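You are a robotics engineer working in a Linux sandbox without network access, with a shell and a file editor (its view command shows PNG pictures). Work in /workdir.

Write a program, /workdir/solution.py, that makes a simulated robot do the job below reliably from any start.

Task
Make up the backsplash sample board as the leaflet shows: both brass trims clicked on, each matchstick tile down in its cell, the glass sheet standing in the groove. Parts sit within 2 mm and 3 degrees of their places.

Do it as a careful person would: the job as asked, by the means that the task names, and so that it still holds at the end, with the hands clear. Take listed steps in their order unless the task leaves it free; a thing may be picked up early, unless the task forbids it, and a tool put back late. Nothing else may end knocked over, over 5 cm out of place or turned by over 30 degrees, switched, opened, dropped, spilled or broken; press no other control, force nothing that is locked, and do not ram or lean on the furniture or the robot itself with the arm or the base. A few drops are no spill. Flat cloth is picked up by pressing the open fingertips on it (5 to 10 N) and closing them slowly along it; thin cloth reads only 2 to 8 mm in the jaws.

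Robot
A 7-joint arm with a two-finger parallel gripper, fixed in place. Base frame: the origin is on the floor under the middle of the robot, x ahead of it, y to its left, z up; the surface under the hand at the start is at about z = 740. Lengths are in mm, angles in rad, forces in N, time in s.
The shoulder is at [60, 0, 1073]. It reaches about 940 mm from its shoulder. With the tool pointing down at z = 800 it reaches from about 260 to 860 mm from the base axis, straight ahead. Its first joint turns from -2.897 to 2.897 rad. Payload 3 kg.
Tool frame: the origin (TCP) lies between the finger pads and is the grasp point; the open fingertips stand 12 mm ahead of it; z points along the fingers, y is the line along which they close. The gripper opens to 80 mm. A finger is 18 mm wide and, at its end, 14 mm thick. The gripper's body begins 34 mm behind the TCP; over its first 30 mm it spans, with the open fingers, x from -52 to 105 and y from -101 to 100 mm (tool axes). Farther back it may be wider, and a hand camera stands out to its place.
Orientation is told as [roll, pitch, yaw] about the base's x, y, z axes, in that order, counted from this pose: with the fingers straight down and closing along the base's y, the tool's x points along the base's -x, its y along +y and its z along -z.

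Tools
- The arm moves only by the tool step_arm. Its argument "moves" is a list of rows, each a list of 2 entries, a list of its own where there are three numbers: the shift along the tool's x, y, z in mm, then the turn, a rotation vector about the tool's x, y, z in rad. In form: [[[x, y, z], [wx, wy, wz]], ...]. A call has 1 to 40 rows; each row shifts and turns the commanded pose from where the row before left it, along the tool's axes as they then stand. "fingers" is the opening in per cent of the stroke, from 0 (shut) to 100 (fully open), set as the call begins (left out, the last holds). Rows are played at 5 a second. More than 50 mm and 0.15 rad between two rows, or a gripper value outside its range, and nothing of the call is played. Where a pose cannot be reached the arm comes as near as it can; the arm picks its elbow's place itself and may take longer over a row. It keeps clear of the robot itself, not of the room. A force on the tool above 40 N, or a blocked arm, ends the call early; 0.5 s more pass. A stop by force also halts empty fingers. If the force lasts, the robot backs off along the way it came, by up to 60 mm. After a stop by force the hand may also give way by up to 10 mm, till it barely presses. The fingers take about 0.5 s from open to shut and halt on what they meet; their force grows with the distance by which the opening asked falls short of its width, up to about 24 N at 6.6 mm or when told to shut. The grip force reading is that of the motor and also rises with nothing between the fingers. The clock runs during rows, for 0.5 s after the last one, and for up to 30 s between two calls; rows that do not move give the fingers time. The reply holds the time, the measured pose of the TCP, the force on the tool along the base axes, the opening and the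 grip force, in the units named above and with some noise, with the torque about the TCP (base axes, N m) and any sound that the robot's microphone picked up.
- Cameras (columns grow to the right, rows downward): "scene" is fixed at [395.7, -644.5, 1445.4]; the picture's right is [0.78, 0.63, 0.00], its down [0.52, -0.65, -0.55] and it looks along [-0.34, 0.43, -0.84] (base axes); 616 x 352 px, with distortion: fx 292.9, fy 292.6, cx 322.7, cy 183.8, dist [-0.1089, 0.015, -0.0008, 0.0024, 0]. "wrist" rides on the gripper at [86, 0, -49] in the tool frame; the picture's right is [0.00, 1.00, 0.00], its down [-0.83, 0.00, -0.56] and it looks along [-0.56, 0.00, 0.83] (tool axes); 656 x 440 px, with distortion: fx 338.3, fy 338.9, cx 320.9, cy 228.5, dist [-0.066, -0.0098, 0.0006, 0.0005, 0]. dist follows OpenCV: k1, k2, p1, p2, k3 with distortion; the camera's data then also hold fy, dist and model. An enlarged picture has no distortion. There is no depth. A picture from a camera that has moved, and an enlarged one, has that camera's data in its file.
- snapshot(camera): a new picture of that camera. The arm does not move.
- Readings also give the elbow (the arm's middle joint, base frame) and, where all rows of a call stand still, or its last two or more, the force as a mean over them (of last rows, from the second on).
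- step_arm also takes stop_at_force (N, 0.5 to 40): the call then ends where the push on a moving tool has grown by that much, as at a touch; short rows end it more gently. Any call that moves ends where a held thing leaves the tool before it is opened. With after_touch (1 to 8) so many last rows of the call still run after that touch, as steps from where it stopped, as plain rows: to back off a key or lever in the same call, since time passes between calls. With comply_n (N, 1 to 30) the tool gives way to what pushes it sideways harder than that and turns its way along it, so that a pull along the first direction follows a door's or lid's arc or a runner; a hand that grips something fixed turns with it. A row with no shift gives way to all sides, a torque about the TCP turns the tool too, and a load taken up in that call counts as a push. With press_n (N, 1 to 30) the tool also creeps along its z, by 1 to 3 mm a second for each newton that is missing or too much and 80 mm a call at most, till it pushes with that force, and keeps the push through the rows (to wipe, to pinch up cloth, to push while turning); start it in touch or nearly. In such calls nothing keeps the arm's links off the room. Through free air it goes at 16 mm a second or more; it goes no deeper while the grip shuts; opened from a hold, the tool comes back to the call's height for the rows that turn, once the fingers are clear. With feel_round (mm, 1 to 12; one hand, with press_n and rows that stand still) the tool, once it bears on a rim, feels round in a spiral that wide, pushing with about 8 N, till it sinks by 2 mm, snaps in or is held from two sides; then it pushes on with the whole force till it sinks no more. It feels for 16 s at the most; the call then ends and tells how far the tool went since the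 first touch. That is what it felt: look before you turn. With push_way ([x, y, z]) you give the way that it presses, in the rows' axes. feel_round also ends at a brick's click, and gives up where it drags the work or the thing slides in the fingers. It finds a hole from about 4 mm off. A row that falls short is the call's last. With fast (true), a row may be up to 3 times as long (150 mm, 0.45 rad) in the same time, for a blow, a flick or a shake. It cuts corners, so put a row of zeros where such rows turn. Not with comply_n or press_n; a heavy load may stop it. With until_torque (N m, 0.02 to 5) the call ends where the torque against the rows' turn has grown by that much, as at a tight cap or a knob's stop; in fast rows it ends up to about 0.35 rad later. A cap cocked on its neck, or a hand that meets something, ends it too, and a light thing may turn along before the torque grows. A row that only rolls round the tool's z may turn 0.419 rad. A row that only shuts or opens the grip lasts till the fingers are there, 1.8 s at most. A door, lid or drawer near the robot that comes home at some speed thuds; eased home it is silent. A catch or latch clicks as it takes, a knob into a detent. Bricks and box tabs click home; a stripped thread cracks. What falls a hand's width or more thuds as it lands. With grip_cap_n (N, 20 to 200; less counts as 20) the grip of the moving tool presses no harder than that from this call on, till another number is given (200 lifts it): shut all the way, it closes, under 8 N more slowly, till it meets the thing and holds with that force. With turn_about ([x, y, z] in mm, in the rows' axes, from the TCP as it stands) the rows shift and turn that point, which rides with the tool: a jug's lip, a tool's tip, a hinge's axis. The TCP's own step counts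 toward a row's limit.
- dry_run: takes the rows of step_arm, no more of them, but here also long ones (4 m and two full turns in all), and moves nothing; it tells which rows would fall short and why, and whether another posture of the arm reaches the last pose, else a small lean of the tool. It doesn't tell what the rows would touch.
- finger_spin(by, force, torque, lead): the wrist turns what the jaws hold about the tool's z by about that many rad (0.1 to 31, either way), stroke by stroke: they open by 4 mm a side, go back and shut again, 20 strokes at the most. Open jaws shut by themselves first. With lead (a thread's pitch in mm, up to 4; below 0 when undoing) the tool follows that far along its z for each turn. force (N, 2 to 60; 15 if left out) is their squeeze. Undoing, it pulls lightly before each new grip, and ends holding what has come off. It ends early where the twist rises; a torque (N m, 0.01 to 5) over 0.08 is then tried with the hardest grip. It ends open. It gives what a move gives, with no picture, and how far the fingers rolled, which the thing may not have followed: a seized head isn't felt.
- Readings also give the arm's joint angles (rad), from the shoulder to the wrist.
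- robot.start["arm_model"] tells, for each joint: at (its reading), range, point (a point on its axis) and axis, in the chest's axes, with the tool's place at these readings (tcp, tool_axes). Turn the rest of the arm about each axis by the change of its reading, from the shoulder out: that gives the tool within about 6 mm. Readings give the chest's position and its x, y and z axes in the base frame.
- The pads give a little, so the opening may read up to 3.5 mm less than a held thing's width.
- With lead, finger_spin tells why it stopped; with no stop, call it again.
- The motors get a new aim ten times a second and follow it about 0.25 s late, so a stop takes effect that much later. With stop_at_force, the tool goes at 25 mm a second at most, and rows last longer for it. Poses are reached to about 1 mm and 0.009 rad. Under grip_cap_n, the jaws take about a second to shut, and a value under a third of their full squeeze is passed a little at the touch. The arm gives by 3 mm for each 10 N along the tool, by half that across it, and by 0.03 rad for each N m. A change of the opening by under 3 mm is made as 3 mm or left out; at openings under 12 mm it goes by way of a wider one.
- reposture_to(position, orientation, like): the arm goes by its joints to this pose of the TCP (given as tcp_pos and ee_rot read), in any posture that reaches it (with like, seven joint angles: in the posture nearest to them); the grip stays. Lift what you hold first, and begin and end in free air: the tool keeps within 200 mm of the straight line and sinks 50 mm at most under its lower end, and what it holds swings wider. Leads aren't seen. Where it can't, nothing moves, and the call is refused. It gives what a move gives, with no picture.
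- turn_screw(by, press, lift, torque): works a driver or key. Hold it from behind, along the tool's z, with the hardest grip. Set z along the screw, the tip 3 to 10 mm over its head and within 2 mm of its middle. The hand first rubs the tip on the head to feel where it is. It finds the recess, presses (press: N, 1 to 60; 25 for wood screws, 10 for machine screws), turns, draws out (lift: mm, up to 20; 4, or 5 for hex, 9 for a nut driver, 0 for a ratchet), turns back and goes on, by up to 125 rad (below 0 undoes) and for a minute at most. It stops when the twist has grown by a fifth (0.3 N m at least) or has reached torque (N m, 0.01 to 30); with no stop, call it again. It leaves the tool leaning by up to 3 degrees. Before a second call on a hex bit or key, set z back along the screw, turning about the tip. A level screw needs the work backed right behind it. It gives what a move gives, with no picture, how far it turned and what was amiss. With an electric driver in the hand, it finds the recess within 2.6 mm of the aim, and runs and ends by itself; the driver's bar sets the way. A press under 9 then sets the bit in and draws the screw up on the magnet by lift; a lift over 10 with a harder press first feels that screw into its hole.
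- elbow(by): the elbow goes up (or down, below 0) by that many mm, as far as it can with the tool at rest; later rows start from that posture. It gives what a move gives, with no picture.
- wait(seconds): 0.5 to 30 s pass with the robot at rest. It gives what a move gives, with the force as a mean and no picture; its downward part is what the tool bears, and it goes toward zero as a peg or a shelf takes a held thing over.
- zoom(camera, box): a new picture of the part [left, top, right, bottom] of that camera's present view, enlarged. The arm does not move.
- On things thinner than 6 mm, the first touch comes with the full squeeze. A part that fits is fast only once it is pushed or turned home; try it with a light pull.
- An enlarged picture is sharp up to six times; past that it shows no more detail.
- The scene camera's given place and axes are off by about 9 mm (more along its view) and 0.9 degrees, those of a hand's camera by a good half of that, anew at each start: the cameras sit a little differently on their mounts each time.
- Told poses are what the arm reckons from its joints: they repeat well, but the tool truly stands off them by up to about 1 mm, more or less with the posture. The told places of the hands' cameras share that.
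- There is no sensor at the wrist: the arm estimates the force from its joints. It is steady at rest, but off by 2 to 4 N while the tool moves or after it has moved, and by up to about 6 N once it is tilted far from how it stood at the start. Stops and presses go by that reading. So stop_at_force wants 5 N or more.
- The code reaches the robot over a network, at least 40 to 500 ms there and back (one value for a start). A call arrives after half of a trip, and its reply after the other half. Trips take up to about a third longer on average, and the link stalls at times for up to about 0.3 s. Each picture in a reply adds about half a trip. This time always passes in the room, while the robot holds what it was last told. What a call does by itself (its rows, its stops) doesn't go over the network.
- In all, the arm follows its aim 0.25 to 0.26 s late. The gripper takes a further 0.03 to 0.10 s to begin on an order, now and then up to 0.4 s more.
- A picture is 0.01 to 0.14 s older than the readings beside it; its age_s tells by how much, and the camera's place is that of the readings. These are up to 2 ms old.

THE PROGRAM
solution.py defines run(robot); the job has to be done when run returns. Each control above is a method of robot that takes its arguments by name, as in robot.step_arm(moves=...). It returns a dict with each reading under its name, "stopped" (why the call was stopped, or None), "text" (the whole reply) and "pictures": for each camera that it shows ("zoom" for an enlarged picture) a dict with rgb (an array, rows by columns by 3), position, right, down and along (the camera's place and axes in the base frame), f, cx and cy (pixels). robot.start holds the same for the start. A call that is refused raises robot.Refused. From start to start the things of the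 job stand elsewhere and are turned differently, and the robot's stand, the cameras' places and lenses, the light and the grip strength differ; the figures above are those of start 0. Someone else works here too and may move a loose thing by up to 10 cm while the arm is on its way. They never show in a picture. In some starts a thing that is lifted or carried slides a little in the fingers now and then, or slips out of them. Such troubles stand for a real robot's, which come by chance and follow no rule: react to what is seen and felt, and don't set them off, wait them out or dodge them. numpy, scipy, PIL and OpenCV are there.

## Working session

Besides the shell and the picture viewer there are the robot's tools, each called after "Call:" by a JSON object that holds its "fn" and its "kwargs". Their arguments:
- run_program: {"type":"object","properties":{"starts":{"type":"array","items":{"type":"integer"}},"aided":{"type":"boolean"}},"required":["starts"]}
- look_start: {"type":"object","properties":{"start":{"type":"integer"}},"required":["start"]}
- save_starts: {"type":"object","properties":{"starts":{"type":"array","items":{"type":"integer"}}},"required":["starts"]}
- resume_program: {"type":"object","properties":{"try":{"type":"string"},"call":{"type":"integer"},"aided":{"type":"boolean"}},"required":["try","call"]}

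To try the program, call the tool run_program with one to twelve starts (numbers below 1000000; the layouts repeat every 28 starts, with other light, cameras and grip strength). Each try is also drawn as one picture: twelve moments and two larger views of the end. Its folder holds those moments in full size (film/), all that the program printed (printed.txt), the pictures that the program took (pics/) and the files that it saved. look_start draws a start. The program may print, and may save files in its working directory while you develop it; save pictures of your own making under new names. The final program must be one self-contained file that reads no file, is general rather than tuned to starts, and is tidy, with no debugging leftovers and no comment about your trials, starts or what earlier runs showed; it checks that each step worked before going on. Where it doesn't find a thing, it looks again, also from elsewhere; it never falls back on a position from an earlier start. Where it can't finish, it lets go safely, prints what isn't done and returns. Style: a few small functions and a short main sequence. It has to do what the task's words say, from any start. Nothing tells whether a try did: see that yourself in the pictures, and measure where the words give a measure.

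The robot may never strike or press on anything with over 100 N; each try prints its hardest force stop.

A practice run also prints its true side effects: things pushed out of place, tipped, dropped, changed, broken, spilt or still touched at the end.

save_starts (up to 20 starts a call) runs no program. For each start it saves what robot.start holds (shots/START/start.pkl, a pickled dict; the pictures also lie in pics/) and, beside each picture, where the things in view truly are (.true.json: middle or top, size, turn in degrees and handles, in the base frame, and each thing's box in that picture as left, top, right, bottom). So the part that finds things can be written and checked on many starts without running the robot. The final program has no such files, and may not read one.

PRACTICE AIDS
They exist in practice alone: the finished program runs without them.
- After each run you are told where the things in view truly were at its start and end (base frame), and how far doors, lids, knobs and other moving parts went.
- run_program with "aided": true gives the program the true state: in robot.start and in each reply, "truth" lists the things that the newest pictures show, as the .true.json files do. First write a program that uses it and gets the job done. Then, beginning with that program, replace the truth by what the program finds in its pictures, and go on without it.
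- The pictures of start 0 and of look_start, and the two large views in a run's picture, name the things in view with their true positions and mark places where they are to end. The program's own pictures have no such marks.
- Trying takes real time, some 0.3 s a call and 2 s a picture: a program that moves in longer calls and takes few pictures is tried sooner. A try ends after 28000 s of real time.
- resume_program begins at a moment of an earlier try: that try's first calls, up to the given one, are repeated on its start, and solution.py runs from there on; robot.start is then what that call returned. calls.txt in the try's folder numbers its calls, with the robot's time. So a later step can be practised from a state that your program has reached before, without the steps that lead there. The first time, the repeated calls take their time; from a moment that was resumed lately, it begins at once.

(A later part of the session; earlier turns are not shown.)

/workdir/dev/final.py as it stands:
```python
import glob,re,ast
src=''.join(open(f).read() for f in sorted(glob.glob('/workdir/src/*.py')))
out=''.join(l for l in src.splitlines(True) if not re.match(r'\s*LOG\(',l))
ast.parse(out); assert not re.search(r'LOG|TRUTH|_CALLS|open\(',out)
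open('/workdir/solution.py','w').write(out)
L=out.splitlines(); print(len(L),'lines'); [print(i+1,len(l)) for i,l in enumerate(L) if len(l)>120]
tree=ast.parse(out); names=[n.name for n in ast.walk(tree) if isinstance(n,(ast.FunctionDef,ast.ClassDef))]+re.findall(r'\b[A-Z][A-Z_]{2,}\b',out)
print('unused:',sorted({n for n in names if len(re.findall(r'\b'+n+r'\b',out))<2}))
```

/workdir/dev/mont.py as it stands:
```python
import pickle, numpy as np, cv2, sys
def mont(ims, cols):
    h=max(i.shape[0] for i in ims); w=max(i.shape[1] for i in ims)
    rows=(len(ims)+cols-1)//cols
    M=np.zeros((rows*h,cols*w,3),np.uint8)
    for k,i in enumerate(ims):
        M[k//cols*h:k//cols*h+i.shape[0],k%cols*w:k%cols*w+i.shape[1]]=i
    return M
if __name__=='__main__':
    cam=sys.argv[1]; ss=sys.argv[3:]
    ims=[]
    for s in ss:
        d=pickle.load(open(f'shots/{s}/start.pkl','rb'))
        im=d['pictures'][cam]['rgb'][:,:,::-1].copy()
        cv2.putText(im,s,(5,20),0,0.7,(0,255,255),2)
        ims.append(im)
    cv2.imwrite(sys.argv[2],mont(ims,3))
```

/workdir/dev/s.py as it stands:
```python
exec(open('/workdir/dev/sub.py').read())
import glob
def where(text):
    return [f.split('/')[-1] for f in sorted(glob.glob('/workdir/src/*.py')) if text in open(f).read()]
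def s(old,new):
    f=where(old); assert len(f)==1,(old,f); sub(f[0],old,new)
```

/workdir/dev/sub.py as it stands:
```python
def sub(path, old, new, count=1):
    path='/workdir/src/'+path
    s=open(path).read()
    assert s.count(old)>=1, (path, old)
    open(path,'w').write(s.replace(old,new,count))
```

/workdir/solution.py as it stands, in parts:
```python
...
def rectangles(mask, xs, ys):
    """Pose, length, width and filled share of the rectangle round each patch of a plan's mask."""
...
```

Call:
{"fn": "run_program", "kwargs": {"starts": [691622,357192,159122]}}

```text
start 691622: the program ran to its end; ended at 2106 s after 1002 calls; force stops 0; side effects: none; picture: runs/047_start691622/film.png
truly, at the start (base frame, mm): medium matchstick tile middle [628.0, 197.0, 745.0], turned -109.0 degrees; short matchstick tile middle [678.0, -154.0, 745.0], turned -125.0 degrees; medium matchstick tile middle [378.0, 172.0, 745.0], turned -148.0 degrees; long matchstick tile middle [595.0, -316.0, 745.0], turned 31.0 degrees; long matchstick tile middle [695.0, 302.0, 745.0], turned -65.0 degrees; short matchstick tile middle [422.0, 1.0, 745.0], turned -129.0 degrees; medium matchstick tile middle [533.0, -396.0, 745.0], turned 27.0 degrees; medium matchstick tile middle [369.0, -492.0, 745.0], turned -97.0 degrees; medium matchstick tile middle [706.0, 190.0, 745.0], turned 27.0 degrees; medium matchstick tile middle [315.0, 270.0, 745.0], turned -39.0 degrees; short matchstick tile middle [558.0, 227.0, 745.0], turned -2.0 degrees; long matchstick tile middle [747.0, 422.0, 745.0], turned 1.0 degrees; long matchstick tile middle [525.0, -470.0, 745.0], turned 149.0 degrees; short matchstick tile middle [369.0, -187.0, 745.0], turned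 -148.0 degrees; long matchstick tile middle [788.0, -439.0, 745.0], turned 124.0 degrees; short matchstick tile middle [492.0, -314.0, 745.0], turned -148.0 degrees
truly, at the end (base frame, mm): medium matchstick tile middle [580.0, 15.0, 766.0], turned -90.0 degrees; short matchstick tile middle [485.0, 28.0, 766.0], turned -89.0 degrees; medium matchstick tile middle [580.0, -115.0, 766.0], turned 90.0 degrees; long matchstick tile middle [561.0, 2.0, 766.0], turned 90.0 degrees; long matchstick tile middle [561.0, -102.0, 766.0], turned -90.0 degrees; short matchstick tile middle [542.0, 28.0, 766.0], turned -91.0 degrees; medium matchstick tile middle [578.0, 14.0, 776.0], turned -89.0 degrees; medium matchstick tile middle [542.0, -115.0, 766.0], turned -90.0 degrees; medium matchstick tile middle [523.0, 15.0, 766.0], turned -90.0 degrees; medium matchstick tile middle [523.0, -63.0, 766.0], turned -90.0 degrees; short matchstick tile middle [541.0, -32.0, 766.0], turned 90.0 degrees; long matchstick tile middle [504.0, 2.0, 766.0], turned -90.0 degrees; long matchstick tile middle [504.0, -102.0, 766.0], turned -91.0 degrees; short matchstick tile middle [580.0, -50.0, 766.0], turned -89.0 degrees; long matchstick tile middle [485.0, -50.0, 766.0], turned 90.0 degrees; short matchstick tile middle [485.0, -128.0, 766.0], turned 89.0 degrees
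blue part: it slipped out of the fingers
teal part: it slipped out of the fingers
teal part: it was not found where it can be reached
teal part: it was not found where it can be reached
teal part: it was not found where it can be reached
white part: it slipped out of the fingers
grey part: it slipped out of the fingers
teal part: it slipped out of the fingers
teal part: it could not be picked up
teal part: it could not be picked up
teal part: it could not be picked up
white part: it slipped out of the fingers
Not done: part 9 (teal), part 13 (teal)

start 357192: the program ran to its end; ended at 1526 s after 745 calls; force stops 0; side effects: none; picture: runs/047_start357192/film.png
truly, at the start (base frame, mm): medium matchstick tile middle [720.0, 91.0, 745.0], turned -118.0 degrees; short matchstick tile middle [800.0, -254.0, 745.0], turned -87.0 degrees; medium matchstick tile middle [336.0, 254.0, 745.0], turned 46.0 degrees; long matchstick tile middle [559.0, -256.0, 745.0], turned -168.0 degrees; long matchstick tile middle [803.0, 381.0, 745.0], turned -53.0 degrees; short matchstick tile middle [617.0, 360.0, 745.0], turned -65.0 degrees; medium matchstick tile middle [633.0, -374.0, 745.0], turned -81.0 degrees; medium matchstick tile middle [374.0, -259.0, 745.0], turned -154.0 degrees; medium matchstick tile middle [493.0, 195.0, 745.0], turned 93.0 degrees; medium matchstick tile middle [511.0, 374.0, 745.0], turned -132.0 degrees; short matchstick tile middle [544.0, 310.0, 745.0], turned 12.0 degrees; long matchstick tile middle [622.0, 231.0, 745.0], turned -125.0 degrees; long matchstick tile middle [716.0, -343.0, 745.0], turned 21.0 degrees; short matchstick tile middle [726.0, -38.0, 745.0], turned -52.0 degrees; long matchstick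 tile middle [666.0, -456.0, 745.0], turned 0.0 degrees; short matchstick tile middle [547.0, -355.0, 745.0], turned 10.0 degrees
truly, at the end (base frame, mm): medium matchstick tile middle [579.0, 65.0, 766.0], turned -90.0 degrees; short matchstick tile middle [484.0, 78.0, 766.0], turned 90.0 degrees; medium matchstick tile middle [580.0, -65.0, 766.0], turned -90.0 degrees; long matchstick tile middle [561.0, 52.0, 766.0], turned -90.0 degrees; long matchstick tile middle [484.0, 0.0, 766.0], turned -90.0 degrees; short matchstick tile middle [541.0, 78.0, 766.0], turned -90.0 degrees; medium matchstick tile middle [542.0, 13.0, 766.0], turned -90.0 degrees; medium matchstick tile middle [542.0, -65.0, 766.0], turned -90.0 degrees; medium matchstick tile middle [522.0, 65.0, 766.0], turned -90.0 degrees; medium matchstick tile middle [523.0, -13.0, 766.0], turned 89.0 degrees; short matchstick tile middle [523.0, -78.0, 766.0], turned -90.0 degrees; long matchstick tile middle [503.0, 52.0, 766.0], turned -90.0 degrees; long matchstick tile middle [503.0, -52.0, 766.0], turned 90.0 degrees; short matchstick tile middle [580.0, 0.0, 766.0], turned -90.0 degrees; long matchstick tile middle [560.0, -52.0, 766.0], turned 90.0 degrees; short matchstick tile middle [485.0, -78.0, 766.0], turned -91.0 degrees
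blue part: it slipped out of the fingers
teal part: it slipped out of the fingers
white part: it slipped out of the fingers
grey part: it slipped out of the fingers
teal part: it slipped out of the fingers
white part: it slipped out of the fingers
The board is made up.

start 159122: the program ran to its end; ended at 1617 s after 710 calls; force stops 0; side effects: none; picture: runs/047_start159122/film.png
truly, at the start (base frame, mm): medium matchstick tile middle [612.0, 104.0, 745.0], turned 106.0 degrees; short matchstick tile middle [405.0, -228.0, 745.0], turned 32.0 degrees; medium matchstick tile middle [719.0, 280.0, 745.0], turned -155.0 degrees; long matchstick tile middle [428.0, -474.0, 745.0], turned 178.0 degrees; long matchstick tile middle [426.0, 264.0, 745.0], turned -30.0 degrees; short matchstick tile middle [507.0, 222.0, 745.0], turned 72.0 degrees; medium matchstick tile middle [566.0, -372.0, 745.0], turned 9.0 degrees; medium matchstick tile middle [809.0, -359.0, 745.0], turned -139.0 degrees; medium matchstick tile middle [320.0, 116.0, 745.0], turned -161.0 degrees; medium matchstick tile middle [490.0, 376.0, 745.0], turned 159.0 degrees; short matchstick tile middle [406.0, 127.0, 745.0], turned -8.0 degrees; long matchstick tile middle [674.0, 106.0, 745.0], turned -96.0 degrees; long matchstick tile middle [590.0, -489.0, 745.0], turned -170.0 degrees; short matchstick tile middle [709.0, -509.0, 745.0], turned 58.0 degrees; long matchstick tile middle [706.0, -202.0, 745.0], turned -140.0 degrees; short matchstick tile middle [670.0, -410.0, 745.0], turned 163.0 degrees
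truly, at the end (base frame, mm): medium matchstick tile middle [542.0, -87.0, 766.0], turned -90.0 degrees; short matchstick tile middle [580.0, -100.0, 766.0], turned 91.0 degrees; medium matchstick tile middle [580.0, -165.0, 766.0], turned 90.0 degrees; long matchstick tile middle [561.0, -48.0, 766.0], turned -90.0 degrees; long matchstick tile middle [561.0, -152.0, 766.0], turned -90.0 degrees; short matchstick tile middle [542.0, -22.0, 766.0], turned 90.0 degrees; medium matchstick tile middle [580.0, -35.0, 766.0], turned 90.0 degrees; medium matchstick tile middle [542.0, -165.0, 766.0], turned -90.0 degrees; medium matchstick tile middle [523.0, -35.0, 766.0], turned 89.0 degrees; medium matchstick tile middle [523.0, -113.0, 766.0], turned -89.0 degrees; short matchstick tile middle [523.0, -178.0, 766.0], turned 91.0 degrees; long matchstick tile middle [504.0, -48.0, 766.0], turned -90.0 degrees; long matchstick tile middle [503.0, -152.0, 766.0], turned -90.0 degrees; short matchstick tile middle [485.0, -22.0, 766.0], turned 90.0 degrees; long matchstick tile middle [484.0, -100.0, 766.0], turned -90.0 degrees; short matchstick tile middle [578.0, -162.0, 776.0], turned 92.0 degrees
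blue part: it slipped out of the fingers
teal part: it slipped out of the fingers
white part: it slipped out of the fingers
grey part: it slipped out of the fingers
teal part: it slipped out of the fingers
white part: it slipped out of the fingers
blue part: it was not found where it can be reached
blue part: it was not found where it can be reached
blue part: it was not found where it can be reached
blue part: it was not found where it can be reached
Not done: part 18 (blue)
```

```bash
cd /workdir && cp -r src dev/src_ctx9b && python dev/final.py && grep -nE "#|print\(" solution.py | cut -c1-170 && python - <<'EOF'
import ast
src=open('/workdir/solution.py').read(); tree=ast.parse(src)
for f in ast.walk(tree):
    if isinstance(f,ast.FunctionDef):
        stored={n.id for n in ast.walk(f) if isinstance(n,ast.Name) and isinstance(n.ctx,ast.Store)}
        loaded={n.id for n in ast.walk(f) if isinstance(n,ast.Name) and isinstance(n.ctx,ast.Load)}
        args={a.arg for a in f.args.args}
        un=(stored|args)-loaded-{'_','self'}
        if un: print('unused in',f.name,un)
        if f.end_lineno-f.lineno>26: print('long',f.name,f.end_lineno-f.lineno+1)
EOF
grep -niE "trial|earlier run|start [0-9]|debug|todo" solution.py; tail -15 solution.py; md5sum solution.py
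```

```text
1593 lines
unused: ['CHAIN_APPROX_NONE', 'CHAIN_APPROX_SIMPLE', 'INTER_LINEAR', 'MORPH_ELLIPSE', 'TCP', 'run']
17:# The leaflet's rows in its order, from the groove forward; each from left to right, with the
18:# tiles' lengths in cell units.
28:# The kit.
37:# The robot.
43:RELEASE, RUB = 6.0, 1.2  # how far the fingers open to let go, and how far they press in to slide a part
52:# ---------------------------------------------------------------- poses
127:# ---------------------------------------------------------------- the arm
251:# ---------------------------------------------------------------- pictures and edge fitting
405:# ---------------------------------------------------------------- the board and the camera
580:# ---------------------------------------------------------------- finding the parts
799:# ---------------------------------------------------------------- the table and what is on it
1000:# ---------------------------------------------------------------- planning
1162:# ---------------------------------------------------------------- the handwork
1567:                    print(f"{goal.kind} part: {trouble}")
1590:        print("Not done: " + ", ".join(amiss) if amiss else "The board is made up.")
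1593:        print(f"Not done: the board is not known to be made up, for {trouble}.")
unused in find_glass {'filled'}
long fetch 28
long seat 28
                if not (self.home.get(goal) and shows(goal))]


def run(robot):
    arm = Arm(robot)
    camera = Camera(arm)
    try:
        board = calibrate(arm, camera)
        fitter = Fitter(arm, camera, map_bench(arm, camera, board))
        fitter.make_up()
        amiss = fitter.amiss()
        print("Not done: " + ", ".join(amiss) if amiss else "The board is made up.")
    except Trouble as trouble:
        arm.let_go()
        print(f"Not done: the board is not known to be made up, for {trouble}.")
3841b02fa05ab682888341259843597e  solution.py
```

```bash
cd /workdir && python - <<'EOF'
exec(open('/workdir/dev/s.py').read())
s('''for at, length, width, filled in rectangles(blueness > level, self.XS, self.YS):''','''for at, length, width, _ in rectangles(blueness > level, self.XS, self.YS):''')
EOF
python dev/final.py && md5sum solution.py && for n in 615730 77851 698304 313669 832259 778248 291190 311883 439564 418810 387046 738083; do ls -d runs/*_start$n shots/$n 2>/dev/null; echo -n "$((n%28)) "; done
```

```text
1593 lines
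unused: ['CHAIN_APPROX_NONE', 'CHAIN_APPROX_SIMPLE', 'INTER_LINEAR', 'MORPH_ELLIPSE', 'TCP', 'run']
0d802338dc8465adea79bc8c6573a993  solution.py
10 11 12 13 15 16 18 19 20 14 2 3 
```

Call:
{"fn": "run_program", "kwargs": {"starts": [615730,77851,698304,313669,832259,778248,291190,311883,439564,418810,387046,738083]}}

```text
start 615730: the program ran to its end; ended at 867 s after 471 calls; force stops 0; side effects: none; picture: runs/048_start615730/film.png
truly, at the start (base frame, mm): medium matchstick tile middle [590.0, 392.0, 745.0], turned -67.0 degrees; short matchstick tile middle [458.0, 0.0, 745.0], turned -46.0 degrees; medium matchstick tile middle [616.0, 274.0, 745.0], turned 110.0 degrees; long matchstick tile middle [766.0, -277.0, 745.0], turned 175.0 degrees; long matchstick tile middle [353.0, 185.0, 745.0], turned 135.0 degrees; short matchstick tile middle [719.0, 180.0, 745.0], turned -53.0 degrees; medium matchstick tile middle [512.0, -344.0, 745.0], turned -22.0 degrees; medium matchstick tile middle [657.0, -350.0, 745.0], turned -176.0 degrees; medium matchstick tile middle [606.0, 188.0, 745.0], turned 33.0 degrees; medium matchstick tile middle [763.0, 444.0, 745.0], turned -67.0 degrees; short matchstick tile middle [476.0, 282.0, 745.0], turned -35.0 degrees; long matchstick tile middle [416.0, 85.0, 745.0], turned 133.0 degrees; long matchstick tile middle [440.0, -189.0, 745.0], turned 99.0 degrees; short matchstick tile middle [582.0, -430.0, 745.0], turned -138.0 degrees; long matchstick tile middle [802.0, -361.0, 745.0], turned -150.0 degrees; short matchstick tile middle [428.0, -401.0, 745.0], turned 1.0 degrees
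truly, at the end (base frame, mm): medium matchstick tile middle [629.0, 65.0, 766.0], turned -90.0 degrees; short matchstick tile middle [535.0, 78.0, 766.0], turned -90.0 degrees; medium matchstick tile middle [629.0, -65.0, 766.0], turned 90.0 degrees; long matchstick tile middle [610.0, 52.0, 766.0], turned -90.0 degrees; long matchstick tile middle [611.0, -52.0, 766.0], turned 90.0 degrees; short matchstick tile middle [534.0, -78.0, 766.0], turned -89.0 degrees; medium matchstick tile middle [591.0, 13.0, 766.0], turned 90.0 degrees; medium matchstick tile middle [592.0, -65.0, 766.0], turned -90.0 degrees; medium matchstick tile middle [573.0, 65.0, 766.0], turned 90.0 degrees; medium matchstick tile middle [573.0, -13.0, 766.0], turned -90.0 degrees; short matchstick tile middle [573.0, -78.0, 766.0], turned -90.0 degrees; long matchstick tile middle [553.0, 52.0, 766.0], turned 90.0 degrees; long matchstick tile middle [553.0, -52.0, 766.0], turned 90.0 degrees; short matchstick tile middle [629.0, 0.0, 766.0], turned -90.0 degrees; long matchstick tile middle [535.0, 0.0, 766.0], turned -91.0 degrees; short matchstick tile middle [592.0, 78.0, 766.0], turned 90.0 degrees
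The board is made up.

start 77851: the program ran to its end; ended at 982 s after 481 calls; force stops 0; side effects: none; picture: runs/048_start77851/film.png
truly, at the start (base frame, mm): medium matchstick tile middle [175.0, 739.0, 745.0], turned 72.0 degrees; short matchstick tile middle [826.0, 347.0, 745.0], turned -135.0 degrees; medium matchstick tile middle [367.0, 647.0, 745.0], turned 47.0 degrees; long matchstick tile middle [450.0, 228.0, 745.0], turned 68.0 degrees; long matchstick tile middle [151.0, 535.0, 745.0], turned 19.0 degrees; short matchstick tile middle [505.0, 713.0, 745.0], turned -142.0 degrees; medium matchstick tile middle [598.0, 27.0, 745.0], turned 55.0 degrees; medium matchstick tile middle [875.0, 266.0, 745.0], turned 69.0 degrees; medium matchstick tile middle [217.0, 667.0, 745.0], turned 139.0 degrees; medium matchstick tile middle [583.0, 599.0, 745.0], turned -82.0 degrees; short matchstick tile middle [308.0, 550.0, 745.0], turned 74.0 degrees; long matchstick tile middle [461.0, 760.0, 745.0], turned 48.0 degrees; long matchstick tile middle [703.0, 279.0, 745.0], turned 50.0 degrees; short matchstick tile middle [578.0, 157.0, 745.0], turned 127.0 degrees; long matchstick tile middle [749.0, 217.0, 745.0], turned 71.0 degrees; short matchstick tile middle [825.0, 145.0, 745.0], turned 87.0 degrees
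truly, at the end (base frame, mm): medium matchstick tile middle [506.0, 527.0, 766.0], turned -45.0 degrees; short matchstick tile middle [430.0, 469.0, 766.0], turned -46.0 degrees; medium matchstick tile middle [598.0, 435.0, 766.0], turned -45.0 degrees; long matchstick tile middle [501.0, 504.0, 766.0], turned 135.0 degrees; long matchstick tile middle [484.0, 413.0, 766.0], turned -45.0 degrees; short matchstick tile middle [539.0, 358.0, 766.0], turned 135.0 degrees; medium matchstick tile middle [515.0, 464.0, 766.0], turned 135.0 degrees; medium matchstick tile middle [520.0, 431.0, 766.0], turned 135.0 degrees; medium matchstick tile middle [466.0, 486.0, 766.0], turned 135.0 degrees; medium matchstick tile middle [570.0, 408.0, 766.0], turned -45.0 degrees; short matchstick tile middle [566.0, 385.0, 766.0], turned -45.0 degrees; long matchstick tile middle [461.0, 464.0, 766.0], turned -45.0 degrees; long matchstick tile middle [534.0, 390.0, 766.0], turned 135.0 degrees; short matchstick tile middle [552.0, 481.0, 766.0], turned 135.0 degrees; long matchstick tile middle [575.0, 431.0, 766.0], turned 135.0 degrees; short matchstick tile middle [469.0, 509.0, 766.0], turned 135.0 degrees
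The board is made up.

start 698304: the program ran to its end; ended at 666 s after 398 calls; force stops 0; side effects: none; picture: runs/048_start698304/film.png
truly, at the start (base frame, mm): medium matchstick tile middle [711.0, 382.0, 745.0], turned -91.0 degrees; short matchstick tile middle [427.0, -131.0, 745.0], turned 66.0 degrees; medium matchstick tile middle [360.0, 132.0, 745.0], turned -39.0 degrees; long matchstick tile middle [566.0, -293.0, 745.0], turned -75.0 degrees; long matchstick tile middle [383.0, 433.0, 745.0], turned 11.0 degrees; short matchstick tile middle [712.0, 210.0, 745.0], turned -124.0 degrees; medium matchstick tile middle [639.0, -384.0, 745.0], turned 82.0 degrees; medium matchstick tile middle [355.0, -91.0, 745.0], turned 153.0 degrees; medium matchstick tile middle [499.0, 325.0, 745.0], turned 160.0 degrees; medium matchstick tile middle [472.0, 191.0, 745.0], turned -20.0 degrees; short matchstick tile middle [533.0, 274.0, 745.0], turned 12.0 degrees; long matchstick tile middle [514.0, 414.0, 745.0], turned 77.0 degrees; long matchstick tile middle [751.0, -328.0, 745.0], turned -60.0 degrees; short matchstick tile middle [399.0, -400.0, 745.0], turned 1.0 degrees; long matchstick tile middle [706.0, -449.0, 745.0], turned 54.0 degrees; short matchstick tile middle [443.0, -339.0, 745.0], turned 152.0 degrees
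truly, at the end (base frame, mm): medium matchstick tile middle [591.0, 13.0, 766.0], turned -90.0 degrees; short matchstick tile middle [535.0, 78.0, 766.0], turned 90.0 degrees; medium matchstick tile middle [630.0, -65.0, 766.0], turned -90.0 degrees; long matchstick tile middle [611.0, 52.0, 766.0], turned -91.0 degrees; long matchstick tile middle [610.0, -52.0, 766.0], turned -90.0 degrees; short matchstick tile middle [535.0, -78.0, 766.0], turned 90.0 degrees; medium matchstick tile middle [630.0, 65.0, 766.0], turned 90.0 degrees; medium matchstick tile middle [572.0, -13.0, 766.0], turned 90.0 degrees; medium matchstick tile middle [573.0, 65.0, 766.0], turned 91.0 degrees; medium matchstick tile middle [592.0, -65.0, 766.0], turned -90.0 degrees; short matchstick tile middle [572.0, -78.0, 766.0], turned -90.0 degrees; long matchstick tile middle [553.0, 52.0, 766.0], turned 90.0 degrees; long matchstick tile middle [554.0, -52.0, 766.0], turned -90.0 degrees; short matchstick tile middle [629.0, 0.0, 766.0], turned 90.0 degrees; long matchstick tile middle [534.0, 0.0, 766.0], turned 90.0 degrees; short matchstick tile middle [591.0, 78.0, 766.0], turned -90.0 degrees
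The board is made up.

start 313669: the program ran to its end; ended at 637 s after 395 calls; force stops 0; side effects: none; picture: runs/048_start313669/film.png
truly, at the start (base frame, mm): medium matchstick tile middle [626.0, 222.0, 745.0], turned -16.0 degrees; short matchstick tile middle [443.0, -314.0, 745.0], turned -46.0 degrees; medium matchstick tile middle [569.0, 296.0, 745.0], turned 72.0 degrees; long matchstick tile middle [369.0, 2.0, 745.0], turned 94.0 degrees; long matchstick tile middle [728.0, 396.0, 745.0], turned -61.0 degrees; short matchstick tile middle [641.0, 365.0, 745.0], turned 31.0 degrees; medium matchstick tile middle [632.0, -377.0, 745.0], turned 80.0 degrees; medium matchstick tile middle [813.0, -268.0, 745.0], turned -43.0 degrees; medium matchstick tile middle [323.0, 515.0, 745.0], turned -140.0 degrees; medium matchstick tile middle [522.0, 467.0, 745.0], turned 51.0 degrees; short matchstick tile middle [360.0, 241.0, 745.0], turned 4.0 degrees; long matchstick tile middle [701.0, 121.0, 745.0], turned -127.0 degrees; long matchstick tile middle [688.0, -41.0, 745.0], turned -106.0 degrees; short matchstick tile middle [697.0, -222.0, 745.0], turned 167.0 degrees; long matchstick tile middle [573.0, -275.0, 745.0], turned 150.0 degrees; short matchstick tile middle [403.0, -144.0, 745.0], turned 88.0 degrees
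truly, at the end (base frame, mm): medium matchstick tile middle [542.0, 63.0, 766.0], turned -90.0 degrees; short matchstick tile middle [484.0, 128.0, 766.0], turned 90.0 degrees; medium matchstick tile middle [579.0, -15.0, 766.0], turned 90.0 degrees; long matchstick tile middle [560.0, 102.0, 766.0], turned 90.0 degrees; long matchstick tile middle [560.0, -2.0, 766.0], turned -90.0 degrees; short matchstick tile middle [542.0, 128.0, 766.0], turned 90.0 degrees; medium matchstick tile middle [579.0, 115.0, 766.0], turned 90.0 degrees; medium matchstick tile middle [522.0, 37.0, 766.0], turned -90.0 degrees; medium matchstick tile middle [523.0, 115.0, 766.0], turned 90.0 degrees; medium matchstick tile middle [541.0, -15.0, 766.0], turned 90.0 degrees; short matchstick tile middle [522.0, -28.0, 766.0], turned -90.0 degrees; long matchstick tile middle [503.0, 102.0, 766.0], turned -90.0 degrees; long matchstick tile middle [503.0, -2.0, 766.0], turned -90.0 degrees; short matchstick tile middle [580.0, 50.0, 766.0], turned -90.0 degrees; long matchstick tile middle [484.0, 50.0, 766.0], turned -90.0 degrees; short matchstick tile middle [485.0, -28.0, 766.0], turned 90.0 degrees
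blue part: the arm did not get where it was sent
The board is made up.

start 832259: the program ran to its end; ended at 701 s after 414 calls; force stops 0; side effects: none; picture: runs/048_start832259/film.png
truly, at the start (base frame, mm): medium matchstick tile middle [699.0, 273.0, 745.0], turned 114.0 degrees; short matchstick tile middle [494.0, -337.0, 745.0], turned -32.0 degrees; medium matchstick tile middle [611.0, 335.0, 745.0], turned 28.0 degrees; long matchstick tile middle [314.0, 93.0, 745.0], turned 54.0 degrees; long matchstick tile middle [346.0, 318.0, 745.0], turned 150.0 degrees; short matchstick tile middle [711.0, 67.0, 745.0], turned -87.0 degrees; medium matchstick tile middle [563.0, -217.0, 745.0], turned 0.0 degrees; medium matchstick tile middle [435.0, -255.0, 745.0], turned 117.0 degrees; medium matchstick tile middle [401.0, 232.0, 745.0], turned 7.0 degrees; medium matchstick tile middle [560.0, 454.0, 745.0], turned -146.0 degrees; short matchstick tile middle [483.0, 336.0, 745.0], turned -21.0 degrees; long matchstick tile middle [601.0, 269.0, 745.0], turned -4.0 degrees; long matchstick tile middle [691.0, -340.0, 745.0], turned 165.0 degrees; short matchstick tile middle [409.0, 74.0, 745.0], turned 140.0 degrees; long matchstick tile middle [796.0, -134.0, 745.0], turned -138.0 degrees; short matchstick tile middle [295.0, -56.0, 745.0], turned -82.0 degrees
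truly, at the end (base frame, mm): medium matchstick tile middle [580.0, 165.0, 766.0], turned 90.0 degrees; short matchstick tile middle [580.0, 100.0, 766.0], turned 90.0 degrees; medium matchstick tile middle [580.0, 35.0, 766.0], turned 90.0 degrees; long matchstick tile middle [560.0, 152.0, 766.0], turned 90.0 degrees; long matchstick tile middle [485.0, 100.0, 766.0], turned 90.0 degrees; short matchstick tile middle [542.0, 178.0, 766.0], turned 90.0 degrees; medium matchstick tile middle [542.0, 113.0, 766.0], turned 90.0 degrees; medium matchstick tile middle [523.0, 87.0, 766.0], turned 90.0 degrees; medium matchstick tile middle [523.0, 165.0, 766.0], turned 90.0 degrees; medium matchstick tile middle [541.0, 35.0, 766.0], turned 90.0 degrees; short matchstick tile middle [523.0, 22.0, 766.0], turned -90.0 degrees; long matchstick tile middle [504.0, 152.0, 766.0], turned 90.0 degrees; long matchstick tile middle [503.0, 48.0, 766.0], turned -90.0 degrees; short matchstick tile middle [485.0, 178.0, 766.0], turned -89.0 degrees; long matchstick tile middle [561.0, 48.0, 766.0], turned -90.0 degrees; short matchstick tile middle [485.0, 22.0, 766.0], turned -90.0 degrees
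The board is made up.

start 778248: the program ran to its end; ended at 698 s after 384 calls; force stops 0; side effects: none; picture: runs/048_start778248/film.png
truly, at the start (base frame, mm): medium matchstick tile middle [660.0, 302.0, 745.0], turned 36.0 degrees; short matchstick tile middle [445.0, -22.0, 745.0], turned -107.0 degrees; medium matchstick tile middle [451.0, 143.0, 745.0], turned 92.0 degrees; long matchstick tile middle [614.0, -325.0, 745.0], turned -96.0 degrees; long matchstick tile middle [364.0, 140.0, 745.0], turned -23.0 degrees; short matchstick tile middle [615.0, 539.0, 745.0], turned 143.0 degrees; medium matchstick tile middle [438.0, -374.0, 745.0], turned -135.0 degrees; medium matchstick tile middle [542.0, -305.0, 745.0], turned -18.0 degrees; medium matchstick tile middle [745.0, 250.0, 745.0], turned 150.0 degrees; medium matchstick tile middle [719.0, 428.0, 745.0], turned 164.0 degrees; short matchstick tile middle [548.0, 294.0, 745.0], turned -33.0 degrees; long matchstick tile middle [755.0, 183.0, 745.0], turned 8.0 degrees; long matchstick tile middle [753.0, 100.0, 745.0], turned -42.0 degrees; short matchstick tile middle [452.0, 43.0, 745.0], turned 58.0 degrees; long matchstick tile middle [783.0, -318.0, 745.0], turned -17.0 degrees; short matchstick tile middle [381.0, -208.0, 745.0], turned 34.0 degrees
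truly, at the end (base frame, mm): medium matchstick tile middle [629.0, 115.0, 766.0], turned 90.0 degrees; short matchstick tile middle [629.0, 50.0, 766.0], turned -90.0 degrees; medium matchstick tile middle [629.0, -15.0, 766.0], turned 90.0 degrees; long matchstick tile middle [610.0, 102.0, 766.0], turned -90.0 degrees; long matchstick tile middle [534.0, 50.0, 766.0], turned -90.0 degrees; short matchstick tile middle [535.0, -28.0, 766.0], turned 90.0 degrees; medium matchstick tile middle [592.0, 63.0, 766.0], turned -90.0 degrees; medium matchstick tile middle [592.0, -15.0, 766.0], turned 90.0 degrees; medium matchstick tile middle [572.0, 115.0, 766.0], turned 90.0 degrees; medium matchstick tile middle [572.0, 37.0, 766.0], turned 90.0 degrees; short matchstick tile middle [573.0, -28.0, 766.0], turned -90.0 degrees; long matchstick tile middle [553.0, 102.0, 766.0], turned 90.0 degrees; long matchstick tile middle [553.0, -2.0, 766.0], turned -90.0 degrees; short matchstick tile middle [535.0, 128.0, 766.0], turned 90.0 degrees; long matchstick tile middle [611.0, -2.0, 766.0], turned 90.0 degrees; short matchstick tile middle [592.0, 128.0, 766.0], turned 90.0 degrees
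The board is made up.

start 291190: the program ran to its end; ended at 713 s after 426 calls; force stops 0; side effects: none; picture: runs/048_start291190/film.png
truly, at the start (base frame, mm): medium matchstick tile middle [677.0, 150.0, 745.0], turned 97.0 degrees; short matchstick tile middle [495.0, -267.0, 745.0], turned 67.0 degrees; medium matchstick tile middle [594.0, 314.0, 745.0], turned -28.0 degrees; long matchstick tile middle [453.0, -170.0, 745.0], turned -67.0 degrees; long matchstick tile middle [453.0, 166.0, 745.0], turned -157.0 degrees; short matchstick tile middle [793.0, 151.0, 745.0], turned -137.0 degrees; medium matchstick tile middle [657.0, -412.0, 745.0], turned 62.0 degrees; medium matchstick tile middle [534.0, -482.0, 745.0], turned -4.0 degrees; medium matchstick tile middle [863.0, 308.0, 745.0], turned 35.0 degrees; medium matchstick tile middle [783.0, 303.0, 745.0], turned -125.0 degrees; short matchstick tile middle [508.0, 97.0, 745.0], turned -18.0 degrees; long matchstick tile middle [488.0, 361.0, 745.0], turned -114.0 degrees; long matchstick tile middle [777.0, -350.0, 745.0], turned 17.0 degrees; short matchstick tile middle [682.0, -328.0, 745.0], turned 115.0 degrees; long matchstick tile middle [796.0, -459.0, 745.0], turned 90.0 degrees; short matchstick tile middle [470.0, -336.0, 745.0], turned -15.0 degrees
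truly, at the end (base frame, mm): medium matchstick tile middle [680.0, 15.0, 766.0], turned 90.0 degrees; short matchstick tile middle [680.0, -50.0, 766.0], turned 90.0 degrees; medium matchstick tile middle [680.0, -115.0, 766.0], turned -90.0 degrees; long matchstick tile middle [661.0, 2.0, 766.0], turned -90.0 degrees; long matchstick tile middle [660.0, -102.0, 766.0], turned 90.0 degrees; short matchstick tile middle [641.0, 28.0, 766.0], turned -90.0 degrees; medium matchstick tile middle [642.0, -37.0, 766.0], turned 90.0 degrees; medium matchstick tile middle [642.0, -115.0, 766.0], turned 90.0 degrees; medium matchstick tile middle [622.0, 15.0, 766.0], turned 90.0 degrees; medium matchstick tile middle [623.0, -63.0, 766.0], turned -90.0 degrees; short matchstick tile middle [622.0, -128.0, 766.0], turned -90.0 degrees; long matchstick tile middle [604.0, 2.0, 766.0], turned -90.0 degrees; long matchstick tile middle [604.0, -102.0, 766.0], turned 90.0 degrees; short matchstick tile middle [585.0, 28.0, 766.0], turned 90.0 degrees; long matchstick tile middle [584.0, -50.0, 766.0], turned 90.0 degrees; short matchstick tile middle [585.0, -128.0, 766.0], turned 90.0 degrees
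The board is made up.

start 311883: the program ran to its end; ended at 788 s after 447 calls; force stops 0; side effects: none; picture: runs/048_start311883/film.png
truly, at the start (base frame, mm): medium matchstick tile middle [772.0, 523.0, 745.0], turned -43.0 degrees; short matchstick tile middle [404.0, -255.0, 745.0], turned -17.0 degrees; medium matchstick tile middle [447.0, 122.0, 745.0], turned -160.0 degrees; long matchstick tile middle [463.0, -39.0, 745.0], turned 150.0 degrees; long matchstick tile middle [738.0, 430.0, 745.0], turned 17.0 degrees; short matchstick tile middle [656.0, 495.0, 745.0], turned -23.0 degrees; medium matchstick tile middle [593.0, -224.0, 745.0], turned 106.0 degrees; medium matchstick tile middle [770.0, -340.0, 745.0], turned 122.0 degrees; medium matchstick tile middle [661.0, 337.0, 745.0], turned 115.0 degrees; medium matchstick tile middle [563.0, 470.0, 745.0], turned -83.0 degrees; short matchstick tile middle [589.0, 376.0, 745.0], turned -21.0 degrees; long matchstick tile middle [515.0, 282.0, 745.0], turned -34.0 degrees; long matchstick tile middle [775.0, 66.0, 745.0], turned 94.0 degrees; short matchstick tile middle [775.0, -189.0, 745.0], turned 136.0 degrees; long matchstick tile middle [859.0, -165.0, 745.0], turned 119.0 degrees; short matchstick tile middle [651.0, -289.0, 745.0], turned -55.0 degrees
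truly, at the end (base frame, mm): medium matchstick tile middle [641.0, 113.0, 766.0], turned -90.0 degrees; short matchstick tile middle [679.0, 100.0, 766.0], turned 90.0 degrees; medium matchstick tile middle [679.0, 35.0, 766.0], turned -90.0 degrees; long matchstick tile middle [660.0, 152.0, 766.0], turned 90.0 degrees; long matchstick tile middle [660.0, 48.0, 766.0], turned -90.0 degrees; short matchstick tile middle [642.0, 178.0, 766.0], turned -90.0 degrees; medium matchstick tile middle [680.0, 165.0, 766.0], turned 89.0 degrees; medium matchstick tile middle [623.0, 87.0, 766.0], turned 90.0 degrees; medium matchstick tile middle [622.0, 165.0, 766.0], turned 90.0 degrees; medium matchstick tile middle [642.0, 35.0, 766.0], turned -90.0 degrees; short matchstick tile middle [622.0, 22.0, 766.0], turned -90.0 degrees; long matchstick tile middle [604.0, 152.0, 766.0], turned -90.0 degrees; long matchstick tile middle [603.0, 48.0, 766.0], turned 90.0 degrees; short matchstick tile middle [585.0, 178.0, 766.0], turned 90.0 degrees; long matchstick tile middle [584.0, 100.0, 766.0], turned 90.0 degrees; short matchstick tile middle [585.0, 22.0, 766.0], turned -90.0 degrees
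The board is made up.

start 439564: the program ran to its end; ended at 773 s after 417 calls; force stops 0; side effects: none; picture: runs/048_start439564/film.png
truly, at the start (base frame, mm): medium matchstick tile middle [657.0, 328.0, 745.0], turned -66.0 degrees; short matchstick tile middle [557.0, -435.0, 745.0], turned 141.0 degrees; medium matchstick tile middle [510.0, 325.0, 745.0], turned -124.0 degrees; long matchstick tile middle [420.0, -251.0, 745.0], turned 129.0 degrees; long matchstick tile middle [369.0, 131.0, 745.0], turned 48.0 degrees; short matchstick tile middle [646.0, 249.0, 745.0], turned 28.0 degrees; medium matchstick tile middle [735.0, -281.0, 745.0], turned -141.0 degrees; medium matchstick tile middle [523.0, -282.0, 745.0], turned -174.0 degrees; medium matchstick tile middle [571.0, 410.0, 745.0], turned -139.0 degrees; medium matchstick tile middle [736.0, 85.0, 745.0], turned -109.0 degrees; short matchstick tile middle [443.0, 210.0, 745.0], turned 2.0 degrees; long matchstick tile middle [756.0, -23.0, 745.0], turned -118.0 degrees; short matchstick tile middle [410.0, -83.0, 745.0], turned 130.0 degrees; long matchstick tile middle [717.0, -415.0, 745.0], turned -149.0 degrees; short matchstick tile middle [530.0, -373.0, 745.0], turned -61.0 degrees; glass sheet middle [618.0, -193.0, 793.0], turned 0.0 degrees
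truly, at the end (base frame, mm): medium matchstick tile middle [629.0, 65.0, 766.0], turned -90.0 degrees; short matchstick tile middle [629.0, 0.0, 766.0], turned -90.0 degrees; medium matchstick tile middle [630.0, -65.0, 766.0], turned -89.0 degrees; long matchstick tile middle [610.0, 52.0, 766.0], turned 90.0 degrees; long matchstick tile middle [535.0, 0.0, 766.0], turned 90.0 degrees; short matchstick tile middle [534.0, -78.0, 766.0], turned -90.0 degrees; medium matchstick tile middle [591.0, 13.0, 766.0], turned -90.0 degrees; medium matchstick tile middle [592.0, -65.0, 766.0], turned -90.0 degrees; medium matchstick tile middle [573.0, 65.0, 766.0], turned -90.0 degrees; medium matchstick tile middle [573.0, -13.0, 766.0], turned -89.0 degrees; short matchstick tile middle [572.0, -78.0, 766.0], turned -90.0 degrees; long matchstick tile middle [554.0, 52.0, 766.0], turned -90.0 degrees; long matchstick tile middle [554.0, -52.0, 766.0], turned -90.0 degrees; short matchstick tile middle [534.0, 78.0, 766.0], turned 90.0 degrees; long matchstick tile middle [610.0, -52.0, 766.0], turned -90.0 degrees; short matchstick tile middle [591.0, 78.0, 766.0], turned -90.0 degrees
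The board is made up.

start 418810: the program ran to its end; ended at 931 s after 476 calls; force stops 0; side effects: none; picture: runs/048_start418810/film.png
truly, at the start (base frame, mm): medium matchstick tile middle [821.0, -5.0, 745.0], turned 87.0 degrees; short matchstick tile middle [503.0, -252.0, 745.0], turned 175.0 degrees; medium matchstick tile middle [700.0, 185.0, 745.0], turned -101.0 degrees; long matchstick tile middle [375.0, -132.0, 745.0], turned 53.0 degrees; long matchstick tile middle [349.0, 370.0, 745.0], turned -20.0 degrees; short matchstick tile middle [630.0, 292.0, 745.0], turned 49.0 degrees; medium matchstick tile middle [745.0, -136.0, 745.0], turned 18.0 degrees; medium matchstick tile middle [432.0, -426.0, 745.0], turned -68.0 degrees; medium matchstick tile middle [708.0, 254.0, 745.0], turned -5.0 degrees; medium matchstick tile middle [560.0, 375.0, 745.0], turned -12.0 degrees; short matchstick tile middle [441.0, 203.0, 745.0], turned 6.0 degrees; long matchstick tile middle [508.0, 271.0, 745.0], turned -151.0 degrees; long matchstick tile middle [552.0, -347.0, 745.0], turned -121.0 degrees; short matchstick tile middle [753.0, 16.0, 745.0], turned -21.0 degrees; long matchstick tile middle [795.0, -484.0, 745.0], turned 135.0 degrees; short matchstick tile middle [696.0, -396.0, 745.0], turned -21.0 degrees
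truly, at the end (base frame, mm): medium matchstick tile middle [591.0, -37.0, 766.0], turned 90.0 degrees; short matchstick tile middle [534.0, 28.0, 766.0], turned -90.0 degrees; medium matchstick tile middle [629.0, -115.0, 766.0], turned 90.0 degrees; long matchstick tile middle [611.0, 2.0, 766.0], turned 90.0 degrees; long matchstick tile middle [611.0, -102.0, 766.0], turned -90.0 degrees; short matchstick tile middle [591.0, 28.0, 766.0], turned 90.0 degrees; medium matchstick tile middle [630.0, 15.0, 766.0], turned 90.0 degrees; medium matchstick tile middle [572.0, -63.0, 766.0], turned -90.0 degrees; medium matchstick tile middle [573.0, 15.0, 766.0], turned -90.0 degrees; medium matchstick tile middle [592.0, -115.0, 766.0], turned -90.0 degrees; short matchstick tile middle [572.0, -128.0, 766.0], turned -90.0 degrees; long matchstick tile middle [554.0, 2.0, 766.0], turned 90.0 degrees; long matchstick tile middle [553.0, -102.0, 766.0], turned -90.0 degrees; short matchstick tile middle [630.0, -50.0, 766.0], turned -90.0 degrees; long matchstick tile middle [535.0, -50.0, 766.0], turned 90.0 degrees; short matchstick tile middle [535.0, -128.0, 766.0], turned -90.0 degrees
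The board is made up.

start 387046: the program ran to its end; ended at 654 s after 403 calls; force stops 0; side effects: none; picture: runs/048_start387046/film.png
truly, at the start (base frame, mm): medium matchstick tile middle [715.0, 136.0, 745.0], turned 120.0 degrees; short matchstick tile middle [475.0, -276.0, 745.0], turned -71.0 degrees; medium matchstick tile middle [428.0, 361.0, 745.0], turned 2.0 degrees; long matchstick tile middle [588.0, -339.0, 745.0], turned 96.0 degrees; long matchstick tile middle [677.0, 480.0, 745.0], turned 12.0 degrees; short matchstick tile middle [575.0, 428.0, 745.0], turned -22.0 degrees; medium matchstick tile middle [508.0, -406.0, 745.0], turned 130.0 degrees; medium matchstick tile middle [383.0, -208.0, 745.0], turned 94.0 degrees; medium matchstick tile middle [526.0, 367.0, 745.0], turned 172.0 degrees; medium matchstick tile middle [482.0, 483.0, 745.0], turned 167.0 degrees; short matchstick tile middle [392.0, 228.0, 745.0], turned 3.0 degrees; long matchstick tile middle [699.0, 276.0, 745.0], turned -57.0 degrees; long matchstick tile middle [735.0, -272.0, 745.0], turned 85.0 degrees; short matchstick tile middle [336.0, -53.0, 745.0], turned -125.0 degrees; long matchstick tile middle [678.0, -461.0, 745.0], turned -135.0 degrees; short matchstick tile middle [319.0, -361.0, 745.0], turned 145.0 degrees
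truly, at the end (base frame, mm): medium matchstick tile middle [580.0, 65.0, 766.0], turned 90.0 degrees; short matchstick tile middle [484.0, 78.0, 766.0], turned -90.0 degrees; medium matchstick tile middle [579.0, -65.0, 766.0], turned -89.0 degrees; long matchstick tile middle [560.0, 52.0, 766.0], turned 90.0 degrees; long matchstick tile middle [561.0, -52.0, 766.0], turned -90.0 degrees; short matchstick tile middle [542.0, 78.0, 766.0], turned -90.0 degrees; medium matchstick tile middle [541.0, 13.0, 766.0], turned 90.0 degrees; medium matchstick tile middle [542.0, -65.0, 766.0], turned 90.0 degrees; medium matchstick tile middle [522.0, 65.0, 766.0], turned 90.0 degrees; medium matchstick tile middle [522.0, -13.0, 766.0], turned 91.0 degrees; short matchstick tile middle [523.0, -78.0, 766.0], turned -90.0 degrees; long matchstick tile middle [504.0, 52.0, 766.0], turned -90.0 degrees; long matchstick tile middle [504.0, -52.0, 766.0], turned 90.0 degrees; short matchstick tile middle [579.0, 0.0, 766.0], turned -90.0 degrees; long matchstick tile middle [484.0, 0.0, 766.0], turned -90.0 degrees; short matchstick tile middle [484.0, -78.0, 766.0], turned 90.0 degrees
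white part: the arm did not get where it was sent
The board is made up.

start 738083: the program ran to its end; ended at 681 s after 404 calls; force stops 0; side effects: none; picture: runs/048_start738083/film.png
truly, at the start (base frame, mm): medium matchstick tile middle [458.0, 205.0, 745.0], turned 3.0 degrees; short matchstick tile middle [439.0, -63.0, 745.0], turned -107.0 degrees; medium matchstick tile middle [605.0, 167.0, 745.0], turned -178.0 degrees; long matchstick tile middle [416.0, -186.0, 745.0], turned 100.0 degrees; long matchstick tile middle [379.0, 118.0, 745.0], turned 36.0 degrees; short matchstick tile middle [389.0, 210.0, 745.0], turned -93.0 degrees; medium matchstick tile middle [771.0, -372.0, 745.0], turned -66.0 degrees; medium matchstick tile middle [693.0, -359.0, 745.0], turned 132.0 degrees; medium matchstick tile middle [317.0, 338.0, 745.0], turned 77.0 degrees; medium matchstick tile middle [730.0, 81.0, 745.0], turned 88.0 degrees; short matchstick tile middle [556.0, 119.0, 745.0], turned -11.0 degrees; long matchstick tile middle [744.0, 351.0, 745.0], turned 39.0 degrees; long matchstick tile middle [489.0, -403.0, 745.0], turned 132.0 degrees; short matchstick tile middle [556.0, -315.0, 745.0], turned 111.0 degrees; long matchstick tile middle [752.0, -528.0, 745.0], turned -157.0 degrees; short matchstick tile middle [636.0, -425.0, 745.0], turned -98.0 degrees
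truly, at the end (base frame, mm): medium matchstick tile middle [629.0, 15.0, 766.0], turned -90.0 degrees; short matchstick tile middle [535.0, 28.0, 766.0], turned -90.0 degrees; medium matchstick tile middle [630.0, -115.0, 766.0], turned 90.0 degrees; long matchstick tile middle [611.0, 2.0, 766.0], turned 90.0 degrees; long matchstick tile middle [610.0, -102.0, 766.0], turned 90.0 degrees; short matchstick tile middle [534.0, -128.0, 766.0], turned 90.0 degrees; medium matchstick tile middle [592.0, -37.0, 766.0], turned -90.0 degrees; medium matchstick tile middle [591.0, -115.0, 766.0], turned 90.0 degrees; medium matchstick tile middle [573.0, 15.0, 766.0], turned 90.0 degrees; medium matchstick tile middle [573.0, -63.0, 766.0], turned 90.0 degrees; short matchstick tile middle [573.0, -128.0, 766.0], turned -90.0 degrees; long matchstick tile middle [554.0, 2.0, 766.0], turned 90.0 degrees; long matchstick tile middle [553.0, -102.0, 766.0], turned 90.0 degrees; short matchstick tile middle [630.0, -50.0, 766.0], turned 90.0 degrees; long matchstick tile middle [535.0, -50.0, 766.0], turned -90.0 degrees; short matchstick tile middle [592.0, 28.0, 766.0], turned -90.0 degrees
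The board is made up.
```

```bash
cd /workdir && cat dev/ends.py; python dev/ends.py runs/048_start*; head -c 900 runs/048_start313669/calls.txt; echo; for d in runs/048_start*; do echo $d snaps $(grep -ci snap $d/calls.txt) left $(grep -c "left the tool" $d/calls.txt) thud $(grep -ci thud $d/calls.txt); done; ls runs/048_start313669 runs/048_start313669/film; cmp solution.py runs/048_start313669/solution.py && echo same
```

```text
import sys,glob,cv2,numpy as np
sys.path.insert(0,'/workdir/dev')
from mont import mont
ims=[]
for run in sys.argv[1:]:
    f=sorted(glob.glob(run+'/pics/*zoom*.png'))[-1]
    im=cv2.resize(cv2.imread(f),(390,300)); cv2.putText(im,run.split('_')[-1],(5,20),0,0.6,(255,0,255),2); ims.append(im)
cv2.imwrite('/workdir/v/a.png',mont(ims,4))
1 4.2 s step_arm
2 4.2 s zoom
3 7.1 s step_arm
4 7.1 s zoom
5 9.2 s step_arm
6 9.2 s zoom
7 13.2 s step_arm
8 13.3 s zoom
9 15.8 s step_arm
10 15.9 s zoom
11 22.7 s step_arm
12 22.8 s zoom
13 25.4 s step_arm
14 25.5 s zoom
15 29.4 s step_arm
16 29.4 s zoom
17 34.8 s step_arm
18 34.8 s zoom
19 38.6 s step_arm
20 38.7 s zoom
21 42.5 s step_arm
22 42.5 s zoom
23 45.5 s step_arm
24 45.6 s zoom
25 48.8 s step_arm
26 48.8 s zoom
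27 52.0 s step_arm
28 52.1 s zoom
29 55.3 s step_arm
30 55.4 s zoom
31 73.9 s step_arm
32 78.4 s reposture_to
33 78.5 s dry_run
34 82.7 s step_arm
35 82.8 s zoom
36 84.0 s step_arm
37 86.0 s step_arm
38 86.9 s step_arm
39 87.0 s zoom
40 90.5 s step_arm
41 90.5 s zoom
42 91.5 s step_arm
43 93.3 s step_arm
44 94.4 s step_arm
45 95.3 s step_arm
46 97.4 s step_arm
47 98.1 s step_arm
48 101.6 s step_arm
49 102.9 s step_arm
50 103.1 s dry_run
51 106.7 s step_arm
52 106.8 s z
runs/048_start291190 snaps 0 left 0 thud 0
runs/048_start311883 snaps 0 left 0 thud 0
runs/048_start313669 snaps 0 left 0 thud 0
runs/048_start387046 snaps 0 left 0 thud 0
runs/048_start418810 snaps 0 left 0 thud 0
runs/048_start439564 snaps 0 left 0 thud 0
runs/048_start615730 snaps 0 left 0 thud 0
runs/048_start698304 snaps 0 left 0 thud 0
runs/048_start738083 snaps 0 left 0 thud 0
runs/048_start778248 snaps 0 left 0 thud 0
runs/048_start77851 snaps 0 left 0 thud 0
runs/048_start832259 snaps 0 left 0 thud 0
runs/048_start313669:
calls.txt
film
film.png
pics
printed.txt
solution.py

runs/048_start313669/film:
00_0s.png
01_29s.png
02_55s.png
03_97s.png
04_125s.png
05_166s.png
06_221s.png
07_278s.png
08_351s.png
09_440s.png
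10_543s.png
11_637s.png
same
```

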